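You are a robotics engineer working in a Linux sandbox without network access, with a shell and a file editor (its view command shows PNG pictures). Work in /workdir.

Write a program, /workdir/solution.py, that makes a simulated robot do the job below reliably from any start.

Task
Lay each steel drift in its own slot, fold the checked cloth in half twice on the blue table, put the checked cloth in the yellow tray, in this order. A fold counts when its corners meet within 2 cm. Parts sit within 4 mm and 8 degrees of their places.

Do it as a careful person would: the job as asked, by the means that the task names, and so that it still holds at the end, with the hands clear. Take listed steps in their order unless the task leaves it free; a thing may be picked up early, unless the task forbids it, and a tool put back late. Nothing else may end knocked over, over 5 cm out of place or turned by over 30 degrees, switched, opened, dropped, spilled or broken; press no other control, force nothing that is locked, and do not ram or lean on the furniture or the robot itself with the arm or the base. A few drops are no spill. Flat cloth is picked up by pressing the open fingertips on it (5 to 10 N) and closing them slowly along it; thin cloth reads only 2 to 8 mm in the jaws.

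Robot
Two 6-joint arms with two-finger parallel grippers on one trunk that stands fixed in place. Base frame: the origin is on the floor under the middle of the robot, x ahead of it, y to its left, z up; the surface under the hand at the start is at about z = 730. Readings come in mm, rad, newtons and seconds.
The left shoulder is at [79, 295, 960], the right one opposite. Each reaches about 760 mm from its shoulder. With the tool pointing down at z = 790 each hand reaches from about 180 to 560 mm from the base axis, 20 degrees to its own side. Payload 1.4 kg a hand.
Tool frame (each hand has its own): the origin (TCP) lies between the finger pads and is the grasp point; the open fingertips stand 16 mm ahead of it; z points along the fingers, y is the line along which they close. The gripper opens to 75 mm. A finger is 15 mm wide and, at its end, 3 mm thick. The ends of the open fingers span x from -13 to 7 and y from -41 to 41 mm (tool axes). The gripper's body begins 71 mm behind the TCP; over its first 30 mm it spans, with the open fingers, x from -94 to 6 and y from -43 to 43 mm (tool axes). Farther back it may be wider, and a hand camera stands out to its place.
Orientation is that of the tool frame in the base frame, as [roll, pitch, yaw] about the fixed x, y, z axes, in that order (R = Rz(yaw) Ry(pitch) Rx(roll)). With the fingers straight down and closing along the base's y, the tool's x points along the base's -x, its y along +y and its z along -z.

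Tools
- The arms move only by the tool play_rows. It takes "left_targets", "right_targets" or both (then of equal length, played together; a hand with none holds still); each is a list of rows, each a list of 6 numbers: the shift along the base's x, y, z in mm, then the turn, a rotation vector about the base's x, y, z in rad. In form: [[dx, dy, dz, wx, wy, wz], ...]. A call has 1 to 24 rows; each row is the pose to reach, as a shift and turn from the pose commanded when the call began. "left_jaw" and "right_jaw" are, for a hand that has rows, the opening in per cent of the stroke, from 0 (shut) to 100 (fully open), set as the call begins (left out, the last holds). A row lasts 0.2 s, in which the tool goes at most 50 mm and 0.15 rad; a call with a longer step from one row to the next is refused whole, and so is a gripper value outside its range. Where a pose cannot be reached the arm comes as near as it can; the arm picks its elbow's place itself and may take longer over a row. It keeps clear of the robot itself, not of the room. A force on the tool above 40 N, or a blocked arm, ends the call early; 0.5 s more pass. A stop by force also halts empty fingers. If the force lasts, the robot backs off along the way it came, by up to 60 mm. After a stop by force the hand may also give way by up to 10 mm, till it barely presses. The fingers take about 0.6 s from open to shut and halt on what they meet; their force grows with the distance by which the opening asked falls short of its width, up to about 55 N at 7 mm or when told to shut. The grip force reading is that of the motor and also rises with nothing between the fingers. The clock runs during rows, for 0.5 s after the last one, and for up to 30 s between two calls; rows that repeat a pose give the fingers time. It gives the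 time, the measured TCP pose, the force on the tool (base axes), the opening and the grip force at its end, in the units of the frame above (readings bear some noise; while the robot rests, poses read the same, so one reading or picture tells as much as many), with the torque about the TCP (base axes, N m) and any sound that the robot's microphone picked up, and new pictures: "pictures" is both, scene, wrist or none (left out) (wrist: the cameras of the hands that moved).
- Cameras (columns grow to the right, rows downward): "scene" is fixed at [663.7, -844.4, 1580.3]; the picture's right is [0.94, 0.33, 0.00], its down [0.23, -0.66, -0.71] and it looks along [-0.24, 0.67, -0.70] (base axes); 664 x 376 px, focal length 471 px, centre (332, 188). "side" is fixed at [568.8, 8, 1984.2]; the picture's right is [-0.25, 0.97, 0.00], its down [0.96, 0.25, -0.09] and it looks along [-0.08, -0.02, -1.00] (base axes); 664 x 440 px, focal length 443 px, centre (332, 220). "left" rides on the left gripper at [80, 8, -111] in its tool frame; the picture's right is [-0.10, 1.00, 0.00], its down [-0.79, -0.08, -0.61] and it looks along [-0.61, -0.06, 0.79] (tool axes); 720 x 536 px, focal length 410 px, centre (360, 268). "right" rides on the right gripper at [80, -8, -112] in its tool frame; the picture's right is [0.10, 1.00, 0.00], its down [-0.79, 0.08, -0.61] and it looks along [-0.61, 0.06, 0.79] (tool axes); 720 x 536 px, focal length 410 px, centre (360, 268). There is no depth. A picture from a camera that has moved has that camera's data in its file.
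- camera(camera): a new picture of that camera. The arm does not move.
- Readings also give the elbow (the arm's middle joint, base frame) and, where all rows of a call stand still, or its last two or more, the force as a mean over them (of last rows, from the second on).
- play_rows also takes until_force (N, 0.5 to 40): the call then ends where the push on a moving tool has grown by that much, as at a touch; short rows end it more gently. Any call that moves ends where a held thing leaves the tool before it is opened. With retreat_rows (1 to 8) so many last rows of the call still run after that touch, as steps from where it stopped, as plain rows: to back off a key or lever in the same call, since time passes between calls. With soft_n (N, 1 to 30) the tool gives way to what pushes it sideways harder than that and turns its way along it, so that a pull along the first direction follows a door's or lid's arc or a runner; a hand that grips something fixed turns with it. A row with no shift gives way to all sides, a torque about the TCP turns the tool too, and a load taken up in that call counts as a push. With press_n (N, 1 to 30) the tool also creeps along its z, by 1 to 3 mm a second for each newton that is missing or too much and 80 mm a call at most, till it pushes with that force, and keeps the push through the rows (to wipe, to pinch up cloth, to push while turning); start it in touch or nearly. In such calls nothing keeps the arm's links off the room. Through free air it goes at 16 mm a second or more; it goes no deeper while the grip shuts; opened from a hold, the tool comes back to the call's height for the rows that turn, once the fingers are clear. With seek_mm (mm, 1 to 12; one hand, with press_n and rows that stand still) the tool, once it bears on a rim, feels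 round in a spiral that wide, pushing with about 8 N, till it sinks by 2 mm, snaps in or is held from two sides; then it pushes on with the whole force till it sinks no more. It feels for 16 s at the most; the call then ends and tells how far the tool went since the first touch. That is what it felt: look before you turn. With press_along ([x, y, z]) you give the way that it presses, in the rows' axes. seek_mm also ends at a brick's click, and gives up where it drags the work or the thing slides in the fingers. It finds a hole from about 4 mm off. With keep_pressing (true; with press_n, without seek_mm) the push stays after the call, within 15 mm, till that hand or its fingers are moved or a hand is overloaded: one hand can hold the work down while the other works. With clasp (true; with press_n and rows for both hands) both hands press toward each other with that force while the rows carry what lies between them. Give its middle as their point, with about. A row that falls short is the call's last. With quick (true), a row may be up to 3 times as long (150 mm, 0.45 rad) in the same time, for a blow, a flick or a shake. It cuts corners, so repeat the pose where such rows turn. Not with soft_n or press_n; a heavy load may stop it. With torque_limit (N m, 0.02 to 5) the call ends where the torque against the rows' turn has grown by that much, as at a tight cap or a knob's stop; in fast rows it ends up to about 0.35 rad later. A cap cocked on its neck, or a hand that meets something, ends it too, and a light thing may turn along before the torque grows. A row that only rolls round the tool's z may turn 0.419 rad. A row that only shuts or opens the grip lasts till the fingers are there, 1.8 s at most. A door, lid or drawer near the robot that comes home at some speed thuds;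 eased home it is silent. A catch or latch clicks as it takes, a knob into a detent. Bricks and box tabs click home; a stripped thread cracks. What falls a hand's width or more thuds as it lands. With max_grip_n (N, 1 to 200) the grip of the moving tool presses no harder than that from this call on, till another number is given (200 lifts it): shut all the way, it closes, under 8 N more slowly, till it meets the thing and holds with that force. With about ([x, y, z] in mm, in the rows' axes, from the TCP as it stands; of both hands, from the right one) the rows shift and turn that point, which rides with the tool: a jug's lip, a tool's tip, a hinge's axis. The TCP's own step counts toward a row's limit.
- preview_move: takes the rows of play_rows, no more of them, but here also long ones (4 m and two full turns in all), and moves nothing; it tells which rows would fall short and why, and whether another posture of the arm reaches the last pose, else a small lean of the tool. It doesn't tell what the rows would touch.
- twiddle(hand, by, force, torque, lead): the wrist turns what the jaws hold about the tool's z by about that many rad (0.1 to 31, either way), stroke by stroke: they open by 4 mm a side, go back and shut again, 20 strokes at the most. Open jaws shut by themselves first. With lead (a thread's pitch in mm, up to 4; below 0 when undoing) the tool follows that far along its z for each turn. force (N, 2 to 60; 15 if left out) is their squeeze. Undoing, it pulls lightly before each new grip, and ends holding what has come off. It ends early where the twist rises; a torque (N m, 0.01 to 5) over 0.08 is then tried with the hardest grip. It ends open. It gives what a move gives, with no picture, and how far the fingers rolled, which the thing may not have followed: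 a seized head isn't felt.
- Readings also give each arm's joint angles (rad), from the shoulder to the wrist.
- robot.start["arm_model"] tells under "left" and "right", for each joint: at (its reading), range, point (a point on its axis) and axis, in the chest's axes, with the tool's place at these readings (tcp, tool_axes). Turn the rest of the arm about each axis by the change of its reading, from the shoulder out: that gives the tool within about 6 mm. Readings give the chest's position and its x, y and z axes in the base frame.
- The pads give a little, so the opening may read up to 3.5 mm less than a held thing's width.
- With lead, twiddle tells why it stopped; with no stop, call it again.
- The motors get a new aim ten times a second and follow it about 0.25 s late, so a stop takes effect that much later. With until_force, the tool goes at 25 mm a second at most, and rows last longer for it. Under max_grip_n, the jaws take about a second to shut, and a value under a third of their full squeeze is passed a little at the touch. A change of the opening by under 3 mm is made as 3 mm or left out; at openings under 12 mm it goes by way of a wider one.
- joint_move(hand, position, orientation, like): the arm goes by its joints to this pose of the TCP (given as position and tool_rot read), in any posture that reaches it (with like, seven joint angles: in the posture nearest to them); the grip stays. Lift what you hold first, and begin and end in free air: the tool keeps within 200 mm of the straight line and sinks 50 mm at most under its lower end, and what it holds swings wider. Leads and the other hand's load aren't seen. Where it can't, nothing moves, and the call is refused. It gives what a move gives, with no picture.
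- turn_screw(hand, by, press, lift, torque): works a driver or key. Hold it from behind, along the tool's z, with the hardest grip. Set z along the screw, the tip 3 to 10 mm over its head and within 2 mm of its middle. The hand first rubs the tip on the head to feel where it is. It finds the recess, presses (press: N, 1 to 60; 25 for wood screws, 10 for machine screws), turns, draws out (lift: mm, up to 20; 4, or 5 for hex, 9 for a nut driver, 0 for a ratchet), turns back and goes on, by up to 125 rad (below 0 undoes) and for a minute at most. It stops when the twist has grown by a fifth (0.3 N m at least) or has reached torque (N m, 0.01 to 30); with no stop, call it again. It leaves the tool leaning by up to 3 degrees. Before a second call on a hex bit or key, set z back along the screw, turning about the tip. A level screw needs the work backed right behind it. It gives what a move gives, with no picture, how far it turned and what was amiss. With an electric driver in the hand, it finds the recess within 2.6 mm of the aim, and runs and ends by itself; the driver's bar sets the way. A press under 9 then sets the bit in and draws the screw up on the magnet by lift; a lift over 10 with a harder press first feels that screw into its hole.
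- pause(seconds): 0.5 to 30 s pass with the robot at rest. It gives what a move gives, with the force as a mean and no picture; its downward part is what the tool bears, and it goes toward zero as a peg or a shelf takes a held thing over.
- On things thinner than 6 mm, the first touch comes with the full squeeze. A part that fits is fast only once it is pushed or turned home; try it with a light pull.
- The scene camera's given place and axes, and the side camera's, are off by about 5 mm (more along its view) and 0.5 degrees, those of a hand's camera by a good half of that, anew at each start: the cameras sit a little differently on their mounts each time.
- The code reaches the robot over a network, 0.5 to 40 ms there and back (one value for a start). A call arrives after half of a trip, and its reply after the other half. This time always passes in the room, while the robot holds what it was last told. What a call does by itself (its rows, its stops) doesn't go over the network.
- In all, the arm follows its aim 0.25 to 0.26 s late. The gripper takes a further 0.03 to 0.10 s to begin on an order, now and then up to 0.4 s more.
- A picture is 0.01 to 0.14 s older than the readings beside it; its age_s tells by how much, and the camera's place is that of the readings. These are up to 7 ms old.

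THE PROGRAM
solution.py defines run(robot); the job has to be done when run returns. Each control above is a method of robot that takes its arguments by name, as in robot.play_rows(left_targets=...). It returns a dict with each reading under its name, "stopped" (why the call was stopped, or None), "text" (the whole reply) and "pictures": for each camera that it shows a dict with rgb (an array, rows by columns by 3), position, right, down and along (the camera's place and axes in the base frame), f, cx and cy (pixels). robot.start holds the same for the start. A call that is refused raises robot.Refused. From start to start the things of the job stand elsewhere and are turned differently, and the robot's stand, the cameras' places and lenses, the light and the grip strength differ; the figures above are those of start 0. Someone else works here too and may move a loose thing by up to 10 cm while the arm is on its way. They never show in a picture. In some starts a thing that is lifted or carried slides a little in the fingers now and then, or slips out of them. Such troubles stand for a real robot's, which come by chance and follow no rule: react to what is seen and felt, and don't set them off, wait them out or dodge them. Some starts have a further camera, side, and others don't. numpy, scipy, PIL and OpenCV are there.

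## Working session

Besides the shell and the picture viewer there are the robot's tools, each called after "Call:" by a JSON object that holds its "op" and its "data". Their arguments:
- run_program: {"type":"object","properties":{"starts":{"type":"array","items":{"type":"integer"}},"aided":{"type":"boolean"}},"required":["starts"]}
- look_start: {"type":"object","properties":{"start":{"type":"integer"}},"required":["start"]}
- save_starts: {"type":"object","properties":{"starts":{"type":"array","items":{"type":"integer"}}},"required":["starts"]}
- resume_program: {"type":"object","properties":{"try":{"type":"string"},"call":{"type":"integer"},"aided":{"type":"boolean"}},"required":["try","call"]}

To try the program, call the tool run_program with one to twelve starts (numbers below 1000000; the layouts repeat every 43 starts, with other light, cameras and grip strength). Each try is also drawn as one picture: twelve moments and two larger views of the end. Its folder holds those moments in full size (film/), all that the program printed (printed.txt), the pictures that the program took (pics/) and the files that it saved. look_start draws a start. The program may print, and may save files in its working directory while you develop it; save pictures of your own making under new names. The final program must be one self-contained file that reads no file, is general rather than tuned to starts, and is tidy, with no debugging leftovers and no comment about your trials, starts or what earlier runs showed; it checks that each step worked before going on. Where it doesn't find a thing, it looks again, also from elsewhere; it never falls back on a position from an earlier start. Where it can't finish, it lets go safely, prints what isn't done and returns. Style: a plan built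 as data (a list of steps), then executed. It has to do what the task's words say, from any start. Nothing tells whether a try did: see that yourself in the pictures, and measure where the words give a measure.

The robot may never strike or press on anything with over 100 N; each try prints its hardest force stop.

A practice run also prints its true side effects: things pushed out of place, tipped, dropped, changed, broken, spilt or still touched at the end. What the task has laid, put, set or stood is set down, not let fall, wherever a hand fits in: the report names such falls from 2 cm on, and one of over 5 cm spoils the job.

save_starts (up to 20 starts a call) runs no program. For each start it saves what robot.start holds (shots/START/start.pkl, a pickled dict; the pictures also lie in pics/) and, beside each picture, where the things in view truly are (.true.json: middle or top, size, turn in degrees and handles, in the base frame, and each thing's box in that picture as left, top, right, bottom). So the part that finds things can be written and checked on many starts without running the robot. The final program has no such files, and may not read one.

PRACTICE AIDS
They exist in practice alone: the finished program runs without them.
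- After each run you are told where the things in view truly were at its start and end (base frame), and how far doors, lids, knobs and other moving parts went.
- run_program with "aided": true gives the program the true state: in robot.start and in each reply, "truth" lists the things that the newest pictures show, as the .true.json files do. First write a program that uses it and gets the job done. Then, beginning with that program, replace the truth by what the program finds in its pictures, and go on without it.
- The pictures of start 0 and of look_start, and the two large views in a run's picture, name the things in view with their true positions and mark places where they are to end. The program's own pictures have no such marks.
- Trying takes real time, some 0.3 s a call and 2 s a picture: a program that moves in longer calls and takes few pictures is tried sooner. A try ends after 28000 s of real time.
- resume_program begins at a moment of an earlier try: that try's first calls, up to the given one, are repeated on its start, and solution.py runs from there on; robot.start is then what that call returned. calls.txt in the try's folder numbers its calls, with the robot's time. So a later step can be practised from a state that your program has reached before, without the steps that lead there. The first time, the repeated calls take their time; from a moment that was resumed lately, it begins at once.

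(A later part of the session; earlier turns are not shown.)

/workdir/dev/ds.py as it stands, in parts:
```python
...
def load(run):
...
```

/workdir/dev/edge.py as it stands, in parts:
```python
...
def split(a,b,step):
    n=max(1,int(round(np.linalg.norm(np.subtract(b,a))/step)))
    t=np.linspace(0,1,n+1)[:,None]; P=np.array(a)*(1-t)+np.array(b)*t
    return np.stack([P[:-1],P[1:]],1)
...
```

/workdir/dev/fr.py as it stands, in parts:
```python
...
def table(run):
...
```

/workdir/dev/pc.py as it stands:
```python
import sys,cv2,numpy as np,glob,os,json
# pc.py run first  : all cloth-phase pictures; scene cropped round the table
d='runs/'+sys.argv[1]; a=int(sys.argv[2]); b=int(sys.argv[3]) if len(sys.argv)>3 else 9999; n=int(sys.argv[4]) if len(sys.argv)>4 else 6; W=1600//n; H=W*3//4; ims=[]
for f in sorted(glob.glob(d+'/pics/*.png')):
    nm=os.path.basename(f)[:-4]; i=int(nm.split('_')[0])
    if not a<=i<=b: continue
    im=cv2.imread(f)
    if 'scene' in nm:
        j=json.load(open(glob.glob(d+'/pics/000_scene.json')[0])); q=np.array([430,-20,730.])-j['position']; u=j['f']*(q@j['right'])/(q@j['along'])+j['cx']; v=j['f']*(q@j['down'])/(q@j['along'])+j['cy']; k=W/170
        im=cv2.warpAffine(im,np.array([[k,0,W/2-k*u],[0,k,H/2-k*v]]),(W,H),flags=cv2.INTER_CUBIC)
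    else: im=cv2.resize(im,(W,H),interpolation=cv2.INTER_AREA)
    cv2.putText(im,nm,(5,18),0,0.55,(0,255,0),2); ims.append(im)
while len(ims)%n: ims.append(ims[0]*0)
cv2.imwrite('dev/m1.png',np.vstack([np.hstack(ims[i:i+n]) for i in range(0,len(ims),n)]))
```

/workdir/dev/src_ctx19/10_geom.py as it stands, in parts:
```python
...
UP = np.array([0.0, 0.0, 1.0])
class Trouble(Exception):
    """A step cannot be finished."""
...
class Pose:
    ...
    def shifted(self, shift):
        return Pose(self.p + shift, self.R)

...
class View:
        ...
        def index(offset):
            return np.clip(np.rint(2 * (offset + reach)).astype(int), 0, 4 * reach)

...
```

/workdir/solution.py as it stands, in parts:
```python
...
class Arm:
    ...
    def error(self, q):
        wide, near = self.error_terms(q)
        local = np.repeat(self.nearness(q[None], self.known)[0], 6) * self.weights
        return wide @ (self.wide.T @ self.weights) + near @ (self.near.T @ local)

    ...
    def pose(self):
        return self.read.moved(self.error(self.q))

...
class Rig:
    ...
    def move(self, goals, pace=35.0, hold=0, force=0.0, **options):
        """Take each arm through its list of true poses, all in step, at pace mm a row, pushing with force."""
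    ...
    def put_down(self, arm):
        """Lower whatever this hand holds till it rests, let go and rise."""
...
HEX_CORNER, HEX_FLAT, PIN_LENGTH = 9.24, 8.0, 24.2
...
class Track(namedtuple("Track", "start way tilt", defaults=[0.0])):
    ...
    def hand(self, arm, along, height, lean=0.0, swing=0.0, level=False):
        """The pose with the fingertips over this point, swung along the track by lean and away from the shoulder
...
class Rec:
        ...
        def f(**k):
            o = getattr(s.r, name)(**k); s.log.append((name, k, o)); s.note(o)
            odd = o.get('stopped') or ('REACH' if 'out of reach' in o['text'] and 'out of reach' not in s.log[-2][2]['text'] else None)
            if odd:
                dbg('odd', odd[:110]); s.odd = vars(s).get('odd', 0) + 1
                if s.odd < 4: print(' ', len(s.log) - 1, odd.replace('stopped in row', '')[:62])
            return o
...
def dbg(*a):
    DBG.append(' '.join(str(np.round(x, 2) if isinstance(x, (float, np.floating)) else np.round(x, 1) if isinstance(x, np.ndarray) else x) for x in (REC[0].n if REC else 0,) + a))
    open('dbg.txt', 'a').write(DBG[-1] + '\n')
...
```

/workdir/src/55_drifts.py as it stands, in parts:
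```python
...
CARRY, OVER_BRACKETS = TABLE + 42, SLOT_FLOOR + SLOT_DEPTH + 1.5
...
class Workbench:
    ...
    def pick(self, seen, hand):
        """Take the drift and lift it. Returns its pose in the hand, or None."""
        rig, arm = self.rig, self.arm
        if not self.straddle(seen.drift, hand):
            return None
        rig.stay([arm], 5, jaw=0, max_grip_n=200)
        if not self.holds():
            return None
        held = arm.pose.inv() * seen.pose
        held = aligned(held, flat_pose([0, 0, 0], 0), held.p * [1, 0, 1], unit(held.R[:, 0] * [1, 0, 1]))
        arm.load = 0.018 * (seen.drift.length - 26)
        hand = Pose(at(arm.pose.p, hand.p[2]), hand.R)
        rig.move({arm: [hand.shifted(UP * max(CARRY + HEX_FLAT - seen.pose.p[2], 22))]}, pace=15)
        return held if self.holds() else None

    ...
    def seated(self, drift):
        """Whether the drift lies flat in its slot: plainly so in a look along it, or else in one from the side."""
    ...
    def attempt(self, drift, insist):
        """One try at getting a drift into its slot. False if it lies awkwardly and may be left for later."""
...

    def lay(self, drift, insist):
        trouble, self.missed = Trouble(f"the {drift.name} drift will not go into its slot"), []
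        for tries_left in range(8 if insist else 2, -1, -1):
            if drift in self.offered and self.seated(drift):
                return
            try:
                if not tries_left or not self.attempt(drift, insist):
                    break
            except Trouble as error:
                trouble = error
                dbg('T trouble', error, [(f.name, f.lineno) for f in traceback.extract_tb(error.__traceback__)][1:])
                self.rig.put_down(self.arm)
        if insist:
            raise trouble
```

View /workdir/dev/m1.png

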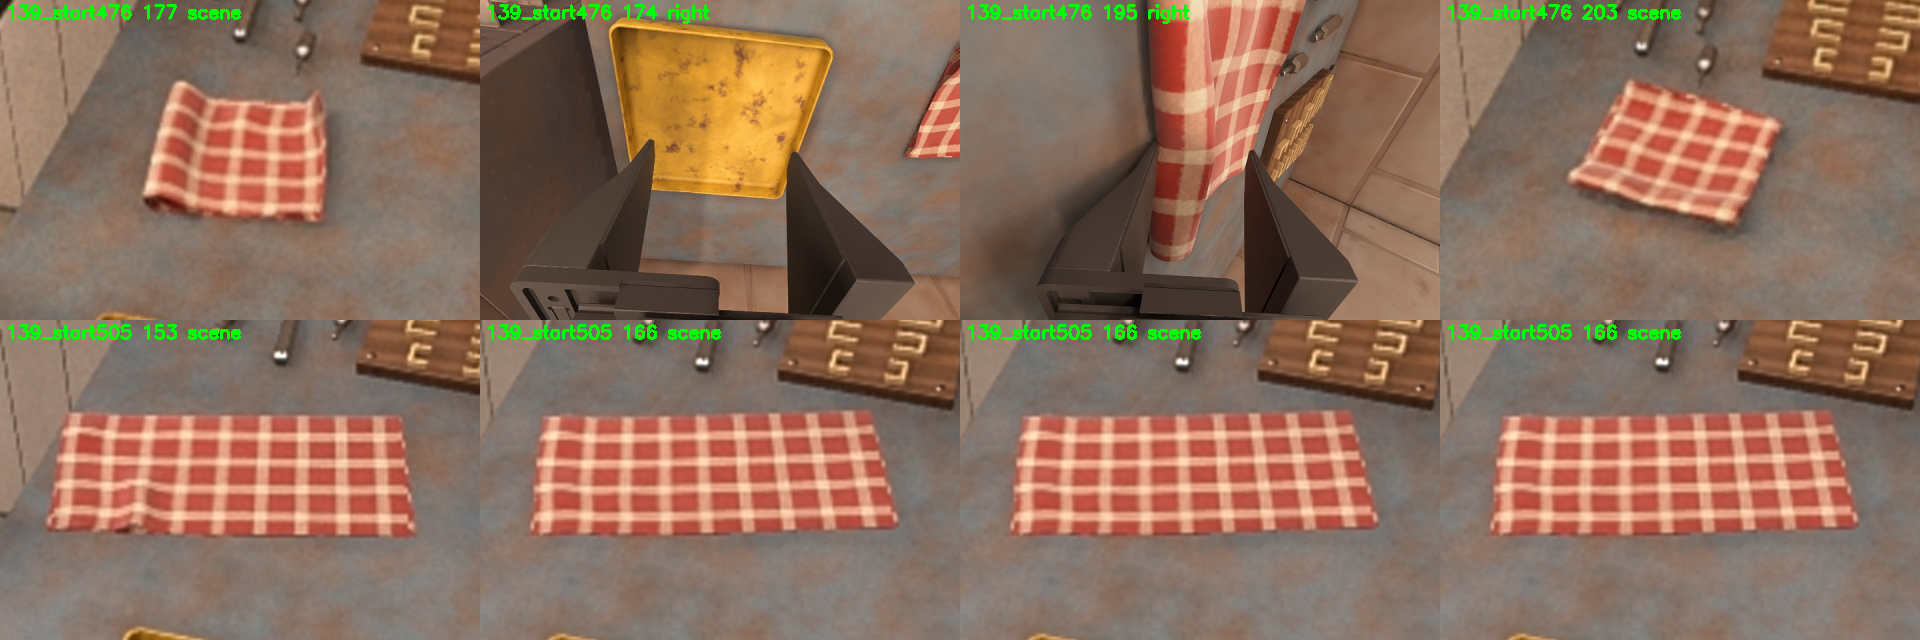

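```bash
cd /workdir && python3 - <<'E'
p='src/55_drifts.py'; s=open(p).read()
s=s.replace('''        """Take the drift and lift it. Returns its pose in the hand, or None."""''','''        """Take the drift and lift it, away from the table's edge. Returns its pose in the hand, or None."""''')
s=s.replace('''        rig.move({arm: [hand.shifted(UP * max(CARRY + HEX_FLAT - seen.pose.p[2], 22))]}, pace=15)
''','''        inward = np.clip(rig.table.near_corner[0] + 55 - seen.pose.p[0], 0, 40)
        rig.move({arm: [hand.shifted([inward, 0, max(CARRY + HEX_FLAT - seen.pose.p[2], 22)])]}, pace=15)
''')
old=s[s.index("    def lay(self, drift, insist):"):]
new='''    def lay(self, drift, insist):
        """Try till the drift is seen to lie in its slot; without insisting, only as long as that is easy."""
        troubles, self.missed = [], []
        for tries_left in range(8 if insist else 2, -1, -1):
            if drift in self.offered and self.seated(drift):
                return
            try:
                if not tries_left or len(troubles) > 2 * insist or not self.attempt(drift, insist):
                    break
            except Trouble as error:
                troubles.append(error)
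                dbg('T trouble', error, [(f.name, f.lineno) for f in traceback.extract_tb(error.__traceback__)][1:])
                self.rig.put_down(self.arm)
        if insist:
            raise troubles[-1] if troubles else Trouble(f"the {drift.name} drift will not go into its slot")
'''
s=s.replace(old,new)
open(p,'w').write(s)
E
grep -n "def shifted" -A3 src/10_geom.py; ./mkfinal.sh; awk 'length>120' solution.py; python3 dev/unused.py; cp solution.py dev/final_v4.py
```

```text
77:    def shifted(self, shift):
78-        return Pose(self.p + shift, self.R)
79-
80-    def step_to(self, other):
unused def run
unused def __call__
unused def __mul__
attrs never read []
```

Call:
{"op": "run_program", "data": {"starts": [1076,1080,1083,1087,1090,1094,1098,1101,1105,1108,1112,1116]}}

```text
start 1076: the program ran to its end; ended at 610 s after 328 calls; force stops 0; side effects: none; picture: runs/140_start1076/film.png
truly, at the start (base frame, mm): long drift middle [380.0, 444.0, 738.0], turned -85.0 degrees; medium drift middle [303.0, 175.0, 738.0], turned 106.0 degrees; short drift middle [384.0, 268.0, 738.0], turned -103.0 degrees; stubby drift middle [452.0, 263.0, 738.0], turned 90.0 degrees; tiny drift middle [380.0, 159.0, 738.0], turned 161.0 degrees; checked cloth middle [485.0, -35.0, 731.0], its own corners [[312.0, 103.0, 731.0], [350.0, -210.0, 731.0], [662.0, -173.0, 731.0], [625.0, 141.0, 731.0]], 100% lying open; blue table top [545.0, 35.0, 730.0], turned -90.0 degrees; yellow tray top [429.0, -353.0, 734.0], turned -86.0 degrees; yellow tray middle [429.0, -353.0, 745.0], turned -86.0 degrees
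truly, at the end (base frame, mm): long drift middle [579.0, 385.0, 754.0], turned -180.0 degrees; medium drift middle [579.0, 338.0, 754.0], turned 180.0 degrees; short drift middle [579.0, 290.0, 754.0], turned 0.0 degrees; stubby drift middle [579.0, 242.0, 754.0], turned 0.0 degrees; tiny drift middle [580.0, 195.0, 754.0], turned 176.0 degrees; checked cloth middle [431.0, -354.0, 738.0], its own corners [[497.0, -276.0, 736.0], [501.0, -272.0, 739.0], [503.0, -274.0, 741.0], [500.0, -277.0, 735.0]], 26% lying open; blue table top [545.0, 35.0, 730.0], turned -90.0 degrees; yellow tray top [429.0, -353.0, 734.0], turned -86.0 degrees; yellow tray middle [429.0, -353.0, 745.0], turned -86.0 degrees
The drifts lie in their slots, and the folded cloth lies in the tray.

start 1080: the program ran to its end; ended at 526 s after 292 calls; force stops 0; side effects: none; picture: runs/140_start1080/film.png
truly, at the start (base frame, mm): long drift middle [357.0, 360.0, 738.0], turned 7.0 degrees; medium drift middle [267.0, 261.0, 738.0], turned 80.0 degrees; short drift middle [380.0, 292.0, 738.0], turned -157.0 degrees; stubby drift middle [299.0, 101.0, 738.0], turned -42.0 degrees; tiny drift middle [431.0, 172.0, 738.0], turned 55.0 degrees; checked cloth middle [520.0, -92.0, 731.0], its own corners [[348.0, 48.0, 731.0], [382.0, -263.0, 731.0], [695.0, -231.0, 731.0], [661.0, 82.0, 731.0]], 100% lying open; blue table top [545.0, -15.0, 730.0], turned -90.0 degrees; yellow tray top [504.0, -377.0, 734.0], turned -92.0 degrees; yellow tray middle [504.0, -377.0, 745.0], turned -92.0 degrees
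truly, at the end (base frame, mm): long drift middle [579.0, 335.0, 754.0], turned 0.0 degrees; medium drift middle [579.0, 288.0, 754.0], turned 0.0 degrees; short drift middle [579.0, 240.0, 754.0], turned -180.0 degrees; stubby drift middle [579.0, 193.0, 754.0], turned 0.0 degrees; tiny drift middle [579.0, 143.0, 754.0], turned 0.0 degrees; checked cloth middle [509.0, -377.0, 738.0], its own corners [[583.0, -306.0, 736.0], [588.0, -302.0, 739.0], [587.0, -304.0, 740.0], [587.0, -309.0, 735.0]], 26% lying open; blue table top [545.0, -15.0, 730.0], turned -90.0 degrees; yellow tray top [504.0, -377.0, 734.0], turned -92.0 degrees; yellow tray middle [504.0, -377.0, 745.0], turned -92.0 degrees
The drifts lie in their slots, and the folded cloth lies in the tray.

start 1083: the program ran to its end; ended at 480 s after 259 calls; force stops 0; side effects: none; picture: runs/140_start1083/film.png
truly, at the start (base frame, mm): long drift middle [410.0, 238.0, 738.0], turned -99.0 degrees; medium drift middle [327.0, 251.0, 738.0], turned 115.0 degrees; short drift middle [457.0, 286.0, 738.0], turned -91.0 degrees; stubby drift middle [421.0, 416.0, 738.0], turned -23.0 degrees; tiny drift middle [497.0, 164.0, 738.0], turned -122.0 degrees; checked cloth middle [562.0, -28.0, 731.0], its own corners [[402.0, 125.0, 731.0], [412.0, -190.0, 731.0], [725.0, -181.0, 731.0], [717.0, 134.0, 731.0]], 100% lying open; blue table top [595.0, 35.0, 730.0], turned -90.0 degrees; yellow tray top [587.0, -342.0, 734.0], turned -79.0 degrees
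truly, at the end (base frame, mm): long drift middle [629.0, 385.0, 754.0], turned 0.0 degrees; medium drift middle [629.0, 338.0, 754.0], turned -180.0 degrees; short drift middle [629.0, 290.0, 754.0], turned 0.0 degrees; stubby drift middle [629.0, 241.0, 754.0], turned 0.0 degrees; tiny drift middle [629.0, 194.0, 754.0], turned 0.0 degrees; checked cloth middle [580.0, -354.0, 738.0], its own corners [[642.0, -270.0, 736.0], [645.0, -268.0, 741.0], [648.0, -275.0, 741.0], [646.0, -273.0, 735.0]], 27% lying open; blue table top [595.0, 35.0, 730.0], turned -90.0 degrees; yellow tray top [587.0, -342.0, 734.0], turned -79.0 degrees; yellow tray middle [587.0, -342.0, 745.0], turned -79.0 degrees
The drifts lie in their slots, and the folded cloth lies in the tray.

start 1087: the program ran to its end; ended at 560 s after 289 calls; force stops 0; side effects: none; picture: runs/140_start1087/film.png
truly, at the start (base frame, mm): long drift middle [437.0, 168.0, 738.0], turned -92.0 degrees; medium drift middle [354.0, 342.0, 738.0], turned -85.0 degrees; short drift middle [444.0, 367.0, 738.0], turned -108.0 degrees; stubby drift middle [500.0, 348.0, 738.0], turned 96.0 degrees; tiny drift middle [512.0, 120.0, 738.0], turned -132.0 degrees; checked cloth middle [602.0, -88.0, 731.0], its own corners [[433.0, 55.0, 731.0], [459.0, -252.0, 731.0], [774.0, -231.0, 731.0], [747.0, 83.0, 731.0]], 100% lying open; blue table top [595.0, -15.0, 730.0], turned -90.0 degrees; yellow tray top [562.0, -370.0, 734.0], turned -92.0 degrees
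truly, at the end (base frame, mm): long drift middle [629.0, 336.0, 754.0], turned 0.0 degrees; medium drift middle [629.0, 289.0, 754.0], turned 0.0 degrees; short drift middle [629.0, 240.0, 754.0], turned 180.0 degrees; stubby drift middle [629.0, 192.0, 754.0], turned 0.0 degrees; tiny drift middle [629.0, 145.0, 754.0], turned 0.0 degrees; checked cloth middle [558.0, -378.0, 738.0], its own corners [[634.0, -311.0, 736.0], [641.0, -308.0, 738.0], [642.0, -311.0, 740.0], [636.0, -312.0, 735.0]], 26% lying open; blue table top [595.0, -15.0, 730.0], turned -90.0 degrees; yellow tray top [562.0, -370.0, 734.0], turned -92.0 degrees; yellow tray middle [562.0, -370.0, 745.0], turned -92.0 degrees; door middle [-149.0, 522.0, 999.0], turned to 0.0 degrees (shut 0.0, open 100.0)
truly, parts that move: door turns from 0 (shut) to 100 (open) degrees: 0 at the start, 0 to 0 on the way, 0 at the end
The drifts lie in their slots, and the folded cloth lies in the tray.

start 1090: the program ran to its end; ended at 528 s after 289 calls; force stops 0; side effects: none; picture: runs/140_start1090/film.png
truly, at the start (base frame, mm): long drift middle [309.0, 207.0, 738.0], turned -90.0 degrees; medium drift middle [432.0, 151.0, 738.0], turned 84.0 degrees; short drift middle [485.0, 91.0, 738.0], turned -90.0 degrees; stubby drift middle [552.0, 370.0, 738.0], turned -169.0 degrees; tiny drift middle [386.0, 50.0, 738.0], turned -167.0 degrees; checked cloth middle [574.0, -138.0, 731.0], its own corners [[404.0, 4.0, 731.0], [435.0, -310.0, 731.0], [747.0, -280.0, 731.0], [717.0, 34.0, 731.0]], 100% lying open; blue table top [595.0, -65.0, 730.0], turned -90.0 degrees; yellow tray top [440.0, -448.0, 734.0], turned -93.0 degrees; yellow tray middle [440.0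, -448.0, 745.0], turned -93.0 degrees
truly, at the end (base frame, mm): long drift middle [629.0, 287.0, 754.0], turned 0.0 degrees; medium drift middle [629.0, 238.0, 754.0], turned 0.0 degrees; short drift middle [629.0, 191.0, 754.0], turned 0.0 degrees; stubby drift middle [629.0, 141.0, 754.0], turned -180.0 degrees; tiny drift middle [629.0, 94.0, 754.0], turned -180.0 degrees; checked cloth middle [442.0, -420.0, 738.0], its own corners [[518.0, -344.0, 737.0], [514.0, -344.0, 738.0], [531.0, -382.0, 745.0], [519.0, -344.0, 735.0]], 28% lying open; blue table top [595.0, -65.0, 730.0], turned -90.0 degrees; yellow tray top [440.0, -448.0, 734.0], turned -93.0 degrees; yellow tray middle [440.0, -448.0, 745.0], turned -93.0 degrees; door middle [-149.0, 472.0, 999.0], turned to 0.0 degrees (shut 0.0, open 100.0)
truly, parts that move: door turns from 0 (shut) to 100 (open) degrees: 0 at the start, 0 to 0 on the way, 0 at the end
The drifts lie in their slots, and the folded cloth lies in the tray.

start 1094: the program ran to its end; ended at 472 s after 264 calls; force stops 0; side effects: none; picture: runs/140_start1094/film.png
truly, at the start (base frame, mm): long drift middle [314.0, 258.0, 738.0], turned -87.0 degrees; medium drift middle [237.0, 210.0, 738.0], turned 81.0 degrees; short drift middle [358.0, 267.0, 738.0], turned -93.0 degrees; stubby drift middle [352.0, 431.0, 738.0], turned -120.0 degrees; tiny drift middle [410.0, 173.0, 738.0], turned -103.0 degrees; checked cloth middle [474.0, -15.0, 731.0], its own corners [[286.0, 101.0, 731.0], [361.0, -205.0, 731.0], [665.0, -127.0, 731.0], [592.0, 173.0, 731.0]], 100% lying open; blue table top [495.0, 35.0, 730.0], turned -90.0 degrees; yellow tray top [377.0, -344.0, 734.0], turned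 -84.0 degrees; yellow tray middle [377.0, -344.0, 745.0], turned -84.0 degrees
truly, at the end (base frame, mm): long drift middle [529.0, 385.0, 754.0], turned 0.0 degrees; medium drift middle [529.0, 338.0, 754.0], turned 0.0 degrees; short drift middle [529.0, 290.0, 754.0], turned 0.0 degrees; stubby drift middle [529.0, 242.0, 754.0], turned -180.0 degrees; tiny drift middle [529.0, 194.0, 754.0], turned 0.0 degrees; checked cloth middle [382.0, -343.0, 738.0], its own corners [[448.0, -263.0, 736.0], [449.0, -260.0, 740.0], [449.0, -263.0, 741.0], [450.0, -267.0, 735.0]], 26% lying open; blue table top [495.0, 35.0, 730.0], turned -90.0 degrees; yellow tray top [377.0, -344.0, 734.0], turned -84.0 degrees; yellow tray middle [377.0, -344.0, 745.0], turned -84.0 degrees
The drifts lie in their slots, and the folded cloth lies in the tray.

start 1098: the program ran to its end; ended at 583 s after 316 calls; force stops 0; side effects: none; picture: runs/140_start1098/film.png
truly, at the start (base frame, mm): long drift middle [360.0, 180.0, 738.0], turned -90.0 degrees; medium drift middle [297.0, 245.0, 738.0], turned -87.0 degrees; short drift middle [424.0, 143.0, 738.0], turned -79.0 degrees; stubby drift middle [431.0, 285.0, 738.0], turned 161.0 degrees; tiny drift middle [359.0, 59.0, 738.0], turned -2.0 degrees; checked cloth middle [464.0, -125.0, 731.0], its own corners [[308.0, 32.0, 731.0], [310.0, -284.0, 731.0], [623.0, -283.0, 731.0], [623.0, 33.0, 731.0]], 100% lying open; blue table top [545.0, -65.0, 730.0], turned -90.0 degrees; yellow tray top [386.0, -449.0, 734.0], turned -91.0 degrees; yellow tray middle [386.0, -449.0, 745.0], turned -91.0 degrees
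truly, at the end (base frame, mm): long drift middle [579.0, 286.0, 754.0], turned 0.0 degrees; medium drift middle [579.0, 238.0, 754.0], turned 0.0 degrees; short drift middle [579.0, 190.0, 754.0], turned -1.0 degrees; stubby drift middle [579.0, 142.0, 754.0], turned 180.0 degrees; tiny drift middle [579.0, 95.0, 754.0], turned 0.0 degrees; checked cloth middle [388.0, -451.0, 738.0], its own corners [[461.0, -378.0, 736.0], [462.0, -375.0, 740.0], [461.0, -377.0, 741.0], [465.0, -381.0, 735.0]], 27% lying open; blue table top [545.0, -65.0, 730.0], turned -90.0 degrees; yellow tray top [386.0, -449.0, 734.0], turned -91.0 degrees; yellow tray middle [386.0, -449.0, 745.0], turned -91.0 degrees
The drifts lie in their slots, and the folded cloth lies in the tray.

start 1101: the program ran to its end; ended at 551 s after 309 calls; force stops 0; side effects: none; picture: runs/140_start1101/film.png
truly, at the start (base frame, mm): long drift middle [446.0, 208.0, 738.0], turned -93.0 degrees; medium drift middle [337.0, 204.0, 738.0], turned 126.0 degrees; short drift middle [407.0, 221.0, 738.0], turned -88.0 degrees; stubby drift middle [419.0, 359.0, 738.0], turned 111.0 degrees; tiny drift middle [380.0, 104.0, 738.0], turned -170.0 degrees; checked cloth middle [485.0, -85.0, 731.0], its own corners [[312.0, 53.0, 731.0], [350.0, -260.0, 731.0], [662.0, -223.0, 731.0], [624.0, 91.0, 731.0]], 100% lying open; blue table top [545.0, -15.0, 730.0], turned -90.0 degrees; yellow tray top [488.0, -407.0, 734.0], turned -91.0 degrees
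truly, at the end (base frame, mm): long drift middle [579.0, 336.0, 754.0], turned 0.0 degrees; medium drift middle [579.0, 288.0, 754.0], turned 179.0 degrees; short drift middle [579.0, 240.0, 754.0], turned -1.0 degrees; stubby drift middle [579.0, 191.0, 754.0], turned 0.0 degrees; tiny drift middle [579.0, 145.0, 754.0], turned 177.0 degrees; checked cloth middle [492.0, -406.0, 738.0], its own corners [[567.0, -336.0, 736.0], [565.0, -330.0, 741.0], [568.0, -334.0, 741.0], [570.0, -339.0, 735.0]], 27% lying open; blue table top [545.0, -15.0, 730.0], turned -90.0 degrees; yellow tray top [488.0, -407.0, 734.0], turned -91.0 degrees; yellow tray middle [488.0, -407.0, 745.0], turned -91.0 degrees
truly, parts that move: second tool chest drawer slides from 0 (shut) to 375 (open) mm: 0 at the start, 0 to 0 on the way, 0 at the end; third tool chest drawer slides from 0 (shut) to 375 (open) mm: 0 at the start, 0 to 0 on the way, 0 at the end; top tool chest drawer slides from 0 (shut) to 375 (open) mm: 0 at the start, 0 to 0 on the way, 0 at the end
The drifts lie in their slots, and the folded cloth lies in the tray.

start 1105: the program ran to its end; ended at 472 s after 265 calls; force stops 0; side effects: none; picture: runs/140_start1105/film.png
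truly, at the start (base frame, mm): long drift middle [358.0, 153.0, 738.0], turned -93.0 degrees; medium drift middle [315.0, 174.0, 738.0], turned 94.0 degrees; short drift middle [422.0, 197.0, 738.0], turned -74.0 degrees; stubby drift middle [457.0, 95.0, 738.0], turned -13.0 degrees; tiny drift middle [420.0, 293.0, 738.0], turned 1.0 degrees; checked cloth middle [485.0, -85.0, 731.0], its own corners [[312.0, 53.0, 731.0], [350.0, -260.0, 731.0], [662.0, -223.0, 731.0], [624.0, 91.0, 731.0]], 100% lying open; blue table top [545.0, -15.0, 730.0], turned -90.0 degrees; yellow tray top [502.0, -407.0, 734.0], turned -89.0 degrees; yellow tray middle [502.0, -407.0, 745.0], turned -89.0 degrees
truly, at the end (base frame, mm): long drift middle [579.0, 336.0, 754.0], turned 0.0 degrees; medium drift middle [579.0, 289.0, 754.0], turned 180.0 degrees; short drift middle [579.0, 239.0, 754.0], turned -1.0 degrees; stubby drift middle [579.0, 192.0, 754.0], turned -1.0 degrees; tiny drift middle [579.0, 143.0, 754.0], turned 0.0 degrees; checked cloth middle [508.0, -403.0, 739.0], its own corners [[576.0, -330.0, 736.0], [582.0, -325.0, 739.0], [585.0, -326.0, 740.0], [580.0, -332.0, 735.0]], 27% lying open; blue table top [545.0, -15.0, 730.0], turned -90.0 degrees; yellow tray top [502.0, -407.0, 734.0], turned -89.0 degrees; yellow tray middle [502.0, -407.0, 745.0], turned -89.0 degrees
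truly, parts that move: second tool chest drawer slides from 0 (shut) to 375 (open) mm: 0 at the start, 0 to 0 on the way, 0 at the end; third tool chest drawer slides from 0 (shut) to 375 (open) mm: 0 at the start, 0 to 0 on the way, 0 at the end; top tool chest drawer slides from 0 (shut) to 375 (open) mm: 0 at the start, 0 to 0 on the way, 0 at the end
The drifts lie in their slots, and the folded cloth lies in the tray.

start 1108: the program ran to its end; ended at 588 s after 330 calls; force stops 0; side effects: none; picture: runs/140_start1108/film.png
truly, at the start (base frame, mm): long drift middle [395.0, 266.0, 738.0], turned -91.0 degrees; medium drift middle [386.0, 436.0, 738.0], turned 67.0 degrees; short drift middle [496.0, 246.0, 738.0], turned -88.0 degrees; stubby drift middle [335.0, 284.0, 738.0], turned 84.0 degrees; tiny drift middle [487.0, 463.0, 738.0], turned -118.0 degrees; checked cloth middle [586.0, 34.0, 731.0], its own corners [[435.0, 196.0, 731.0], [427.0, -120.0, 731.0], [741.0, -128.0, 731.0], [750.0, 187.0, 731.0]], 100% lying open; blue table top [595.0, 85.0, 730.0], turned -90.0 degrees; yellow tray top [474.0, -305.0, 734.0], turned -86.0 degrees; yellow tray middle [474.0, -305.0, 745.0], turned -86.0 degrees
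truly, at the end (base frame, mm): long drift middle [629.0, 435.0, 754.0], turned 0.0 degrees; medium drift middle [629.0, 387.0, 754.0], turned 0.0 degrees; short drift middle [629.0, 339.0, 754.0], turned 0.0 degrees; stubby drift middle [629.0, 292.0, 754.0], turned 0.0 degrees; tiny drift middle [629.0, 244.0, 754.0], turned -180.0 degrees; checked cloth middle [480.0, -300.0, 738.0], its own corners [[549.0, -224.0, 736.0], [552.0, -221.0, 737.0], [551.0, -224.0, 739.0], [551.0, -227.0, 735.0]], 27% lying open; blue table top [595.0, 85.0, 730.0], turned -90.0 degrees; yellow tray top [474.0, -305.0, 734.0], turned -86.0 degrees; yellow tray middle [474.0, -305.0, 745.0], turned -86.0 degrees
The drifts lie in their slots, and the folded cloth lies in the tray.

start 1112: the program ran to its end; ended at 580 s after 319 calls; force stops 0; side effects: none; picture: runs/140_start1112/film.png
truly, at the start (base frame, mm): long drift middle [307.0, 204.0, 738.0], turned -99.0 degrees; medium drift middle [254.0, 330.0, 738.0], turned -92.0 degrees; short drift middle [357.0, 181.0, 738.0], turned -93.0 degrees; stubby drift middle [358.0, 428.0, 738.0], turned 146.0 degrees; tiny drift middle [397.0, 316.0, 738.0], turned -91.0 degrees; checked cloth middle [402.0, -37.0, 731.0], its own corners [[225.0, 96.0, 731.0], [272.0, -216.0, 731.0], [583.0, -170.0, 731.0], [536.0, 142.0, 731.0]], 100% lying open; blue table top [495.0, 35.0, 730.0], turned -90.0 degrees; yellow tray top [476.0, -342.0, 734.0], turned -84.0 degrees; yellow tray middle [476.0, -342.0, 745.0], turned -84.0 degrees
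truly, at the end (base frame, mm): long drift middle [529.0, 386.0, 754.0], turned 0.0 degrees; medium drift middle [529.0, 338.0, 754.0], turned -1.0 degrees; short drift middle [529.0, 289.0, 754.0], turned 0.0 degrees; stubby drift middle [529.0, 242.0, 754.0], turned 180.0 degrees; tiny drift middle [529.0, 193.0, 754.0], turned 0.0 degrees; checked cloth middle [485.0, -308.0, 740.0], its own corners [[552.0, -228.0, 737.0], [545.0, -227.0, 742.0], [573.0, -259.0, 743.0], [553.0, -225.0, 735.0]], 26% lying open; blue table top [495.0, 35.0, 730.0], turned -90.0 degrees; yellow tray top [476.0, -342.0, 734.0], turned -84.0 degrees; yellow tray middle [476.0, -342.0, 745.0], turned -84.0 degrees
The drifts lie in their slots, and the folded cloth lies in the tray.

start 1116: the program ran to its end; ended at 570 s after 307 calls; force stops 0; side effects: none; picture: runs/140_start1116/film.png
truly, at the start (base frame, mm): long drift middle [339.0, 342.0, 738.0], turned 76.0 degrees; medium drift middle [332.0, 123.0, 738.0], turned 155.0 degrees; short drift middle [420.0, 341.0, 738.0], turned -91.0 degrees; stubby drift middle [458.0, 232.0, 738.0], turned 85.0 degrees; tiny drift middle [454.0, 138.0, 738.0], turned -79.0 degrees; checked cloth middle [485.0, -85.0, 731.0], its own corners [[312.0, 53.0, 731.0], [350.0, -260.0, 731.0], [662.0, -223.0, 731.0], [624.0, 91.0, 731.0]], 100% lying open; blue table top [545.0, -15.0, 730.0], turned -90.0 degrees; yellow tray top [427.0, -397.0, 734.0], turned -91.0 degrees; yellow tray middle [427.0, -397.0, 745.0], turned -91.0 degrees
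truly, at the end (base frame, mm): long drift middle [579.0, 336.0, 754.0], turned 0.0 degrees; medium drift middle [579.0, 289.0, 754.0], turned 180.0 degrees; short drift middle [579.0, 241.0, 754.0], turned 0.0 degrees; stubby drift middle [579.0, 192.0, 754.0], turned 0.0 degrees; tiny drift middle [579.0, 144.0, 754.0], turned 0.0 degrees; checked cloth middle [434.0, -362.0, 738.0], its own corners [[509.0, -289.0, 737.0], [506.0, -289.0, 753.0], [511.0, -298.0, 744.0], [512.0, -289.0, 735.0]], 25% lying open; blue table top [545.0, -15.0, 730.0], turned -90.0 degrees; yellow tray top [427.0, -397.0, 734.0], turned -91.0 degrees; yellow tray middle [427.0, -397.0, 745.0], turned -91.0 degrees
The drifts lie in their slots, and the folded cloth lies in the tray.
```

```bash
cd /workdir; python3 - <<'E'
import glob,re,os
rows=[]
for d in glob.glob('runs/*'):
    r=int(d.split('/')[1].split('_')[0])
    if r<112 or not os.path.exists(d+'/dbg.txt'): continue
    L=open(d+'/dbg.txt').read().split('\n')
    w=[i for i,l in enumerate(L) if ' t wedged' in l]
    if not w: continue
    i=w[0]; f2=[l for l in L[:i] if 'T fold2' in l]; sh=[l for l in L[i:] if ' t shut' in l]; en=[l for l in L[i:] if 'T end' in l]; g=any('gathered' in l for l in L)
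    if not(f2 and sh and en): continue
    y=lambda l:int(l.split()[3].split(',')[1])
    rows.append((float(sh[0].split()[-1]),d[5:],y(sh[0])-y(L[i]),f2[-1].split('ALL')[1],[e.split('ALL')[1] for e in en][-1],'G' if g else ''))
for r in sorted(rows): print(*r)
E
python3 dev/pc.py 2>&1 | tail -3; ls runs/140_start1090/pics | tail -12;  ls runs/140_start1090/film
```

```text
0.0 135_start322 6  10 top 28  9 top 27 G
1.9 135_start321 -12  10 top 21  5 top 32 G
2.3 139_start476 15  13 top 25  33 top 29 G
3.1 139_start505 4  26 top 27  39 top 34 
3.5 135_start328 4  14 top 24  10 top 22 
3.5 135_start358 2  13 top 23  9 top 24 
3.7 135_start327 3  10 top 21  8 top 25 
3.7 139_start473 3  11 top 24  8 top 23 
3.8 135_start325 3  10 top 23  7 top 22 
3.8 139_start496 5  9 top 17  8 top 24 
3.9 135_start344 4  9 top 24  7 top 23 
4.3 135_start357 4  8 top 16  8 top 21 
4.3 135_start360 3  9 top 19  10 top 24 
4.4 135_start323 5  9 top 18  9 top 24 
4.4 139_start490 4  9 top 21  7 top 25 
4.4 139_start510 3  10 top 19  8 top 25 
4.5 135_start326 6  8 top 19  8 top 25 
4.6 135_start319 4  11 top 21  7 top 26 
    d='runs/'+sys.argv[1]; a=int(sys.argv[2]); b=int(sys.argv[3]) if len(sys.argv)>3 else 9999; n=int(sys.argv[4]) if len(sys.argv)>4 else 6; W=1600//n; H=W*3//4; ims=[]
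              ~~~~~~~~^^^
IndexError: list index out of range
271_right.json
271_right.png
274_scene.json
274_scene.png
282_scene.json
282_scene.png
297_right.json
297_right.png
300_scene.json
300_scene.png
326_right.json
326_right.png
00_0s.png
01_35s.png
02_53s.png
03_96s.png
04_122s.png
05_176s.png
06_218s.png
07_283s.png
08_343s.png
09_424s.png
10_476s.png
11_528s.png
```

```bash
cd /workdir && for s in 1090 1112 1116 1080; do echo $s; ls runs/140_start$s/pics | grep png | tail -14 | tr '\n' ' '; echo; tail -1 runs/140_start$s/calls.txt; done; cat dev/pp.py; ls runs | grep -c . ; ls runs | sed 's/_.*//' | sort -n | uniq | tail -30 | tr '\n' ' '; ls runs/13[0-4]_*/dbg.txt | wc -l
```

```text
1090
251_left.png 251_right.png 253_left.png 253_right.png 257_left.png 257_right.png 267_scene.png 269_scene.png 271_right.png 274_scene.png 282_scene.png 297_right.png 300_scene.png 326_right.png 
289 528.2 s play_rows
1112
274_left.png 274_right.png 276_left.png 276_right.png 279_left.png 279_right.png 289_scene.png 291_scene.png 293_right.png 296_scene.png 304_scene.png 321_right.png 324_scene.png 355_right.png 
319 579.6 s play_rows
1116
271_left.png 271_right.png 273_left.png 273_right.png 276_left.png 276_right.png 286_scene.png 288_scene.png 290_right.png 293_scene.png 301_scene.png 317_right.png 320_scene.png 344_right.png 
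307 570.1 s play_rows
1080
274_left.png 274_right.png 277_left.png 277_right.png 279_left.png 279_right.png 283_left.png 283_right.png 293_scene.png 295_scene.png 297_right.png 300_scene.png 308_scene.png 328_right.png 
292 526.2 s play_rows
import sys,cv2,numpy as np,glob,os
# pp.py run cam ncols first last  (pictures of a clean run)
d=glob.glob('runs/'+sys.argv[1])[0]; cam=sys.argv[2]; n=int(sys.argv[3]); a,b=int(sys.argv[4]),int(sys.argv[5])
W=int(sys.argv[6]) if len(sys.argv)>6 else 1600//n
ims=[]
for f in sorted(glob.glob(d+f'/pics/*_{cam}.png')):
    i=int(os.path.basename(f).split('_')[0])
    if a<=i<=b:
        im=cv2.imread(f); im=cv2.resize(im,(W,int(W*im.shape[0]/im.shape[1])),interpolation=cv2.INTER_AREA)
        cv2.putText(im,str(i),(5,18),0,0.6,(0,255,0),2); ims.append(im)
while len(ims)%n: ims.append(ims[0]*0)
cv2.imwrite('dev/m1.png',np.vstack([np.hstack(ims[i:i+n]) for i in range(0,len(ims),n)]))
410
111 112 113 114 115 116 117 118 119 120 121 122 123 124 125 126 127 128 129 130 131 132 133 134 135 136 137 138 139 140 5
```

```bash
cd /workdir && python3 - <<'E'
import glob,cv2,numpy as np,json
ims=[]
for s in (1090,1112,1116):
    fs=sorted(glob.glob(f'runs/140_start{s}/pics/*_scene.png'))[-3:]+sorted(glob.glob(f'runs/140_start{s}/pics/*_right.png'))[-1:]
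    for f in fs:
        im=cv2.imread(f)
        if 'scene' in f:
            a=im.astype(int); m=(a[...,2]-a[...,1]>55)&(a[...,2]-a[...,0]>55)&(abs(a[...,1]-a[...,0])<35)
            m=cv2.morphologyEx(m.astype(np.uint8),cv2.MORPH_CLOSE,np.ones((7,7))); n,l,st,c=cv2.connectedComponentsWithStats(m); 
            j=json.load(open(f[:-4]+'.json')); p={k:np.array(v) for k,v in j.items() if k in('position','right','down','along','f','cx','cy')}
            X=np.array([440,-60 if s!=1112 else -10,730.]); q=X-p['position']; u=p['f']*(q@p['right'])/(q@p['along'])+p['cx']; v=p['f']*(q@p['down'])/(q@p['along'])+p['cy']
            k=3.5; im=cv2.warpAffine(im,np.array([[k,0,240-k*u],[0,k,160-k*v]]),(480,320),flags=cv2.INTER_CUBIC)
        else: im=cv2.resize(im[:480],(480,320))
        cv2.putText(im,f'{s} '+f.split('/')[-1],(5,18),0,0.6,(0,255,0),2); ims.append(im)
cv2.imwrite('dev/m1.png',np.vstack([np.hstack(ims[i:i+4]) for i in range(0,12,4)]))
E
```

```text
(no output)
```

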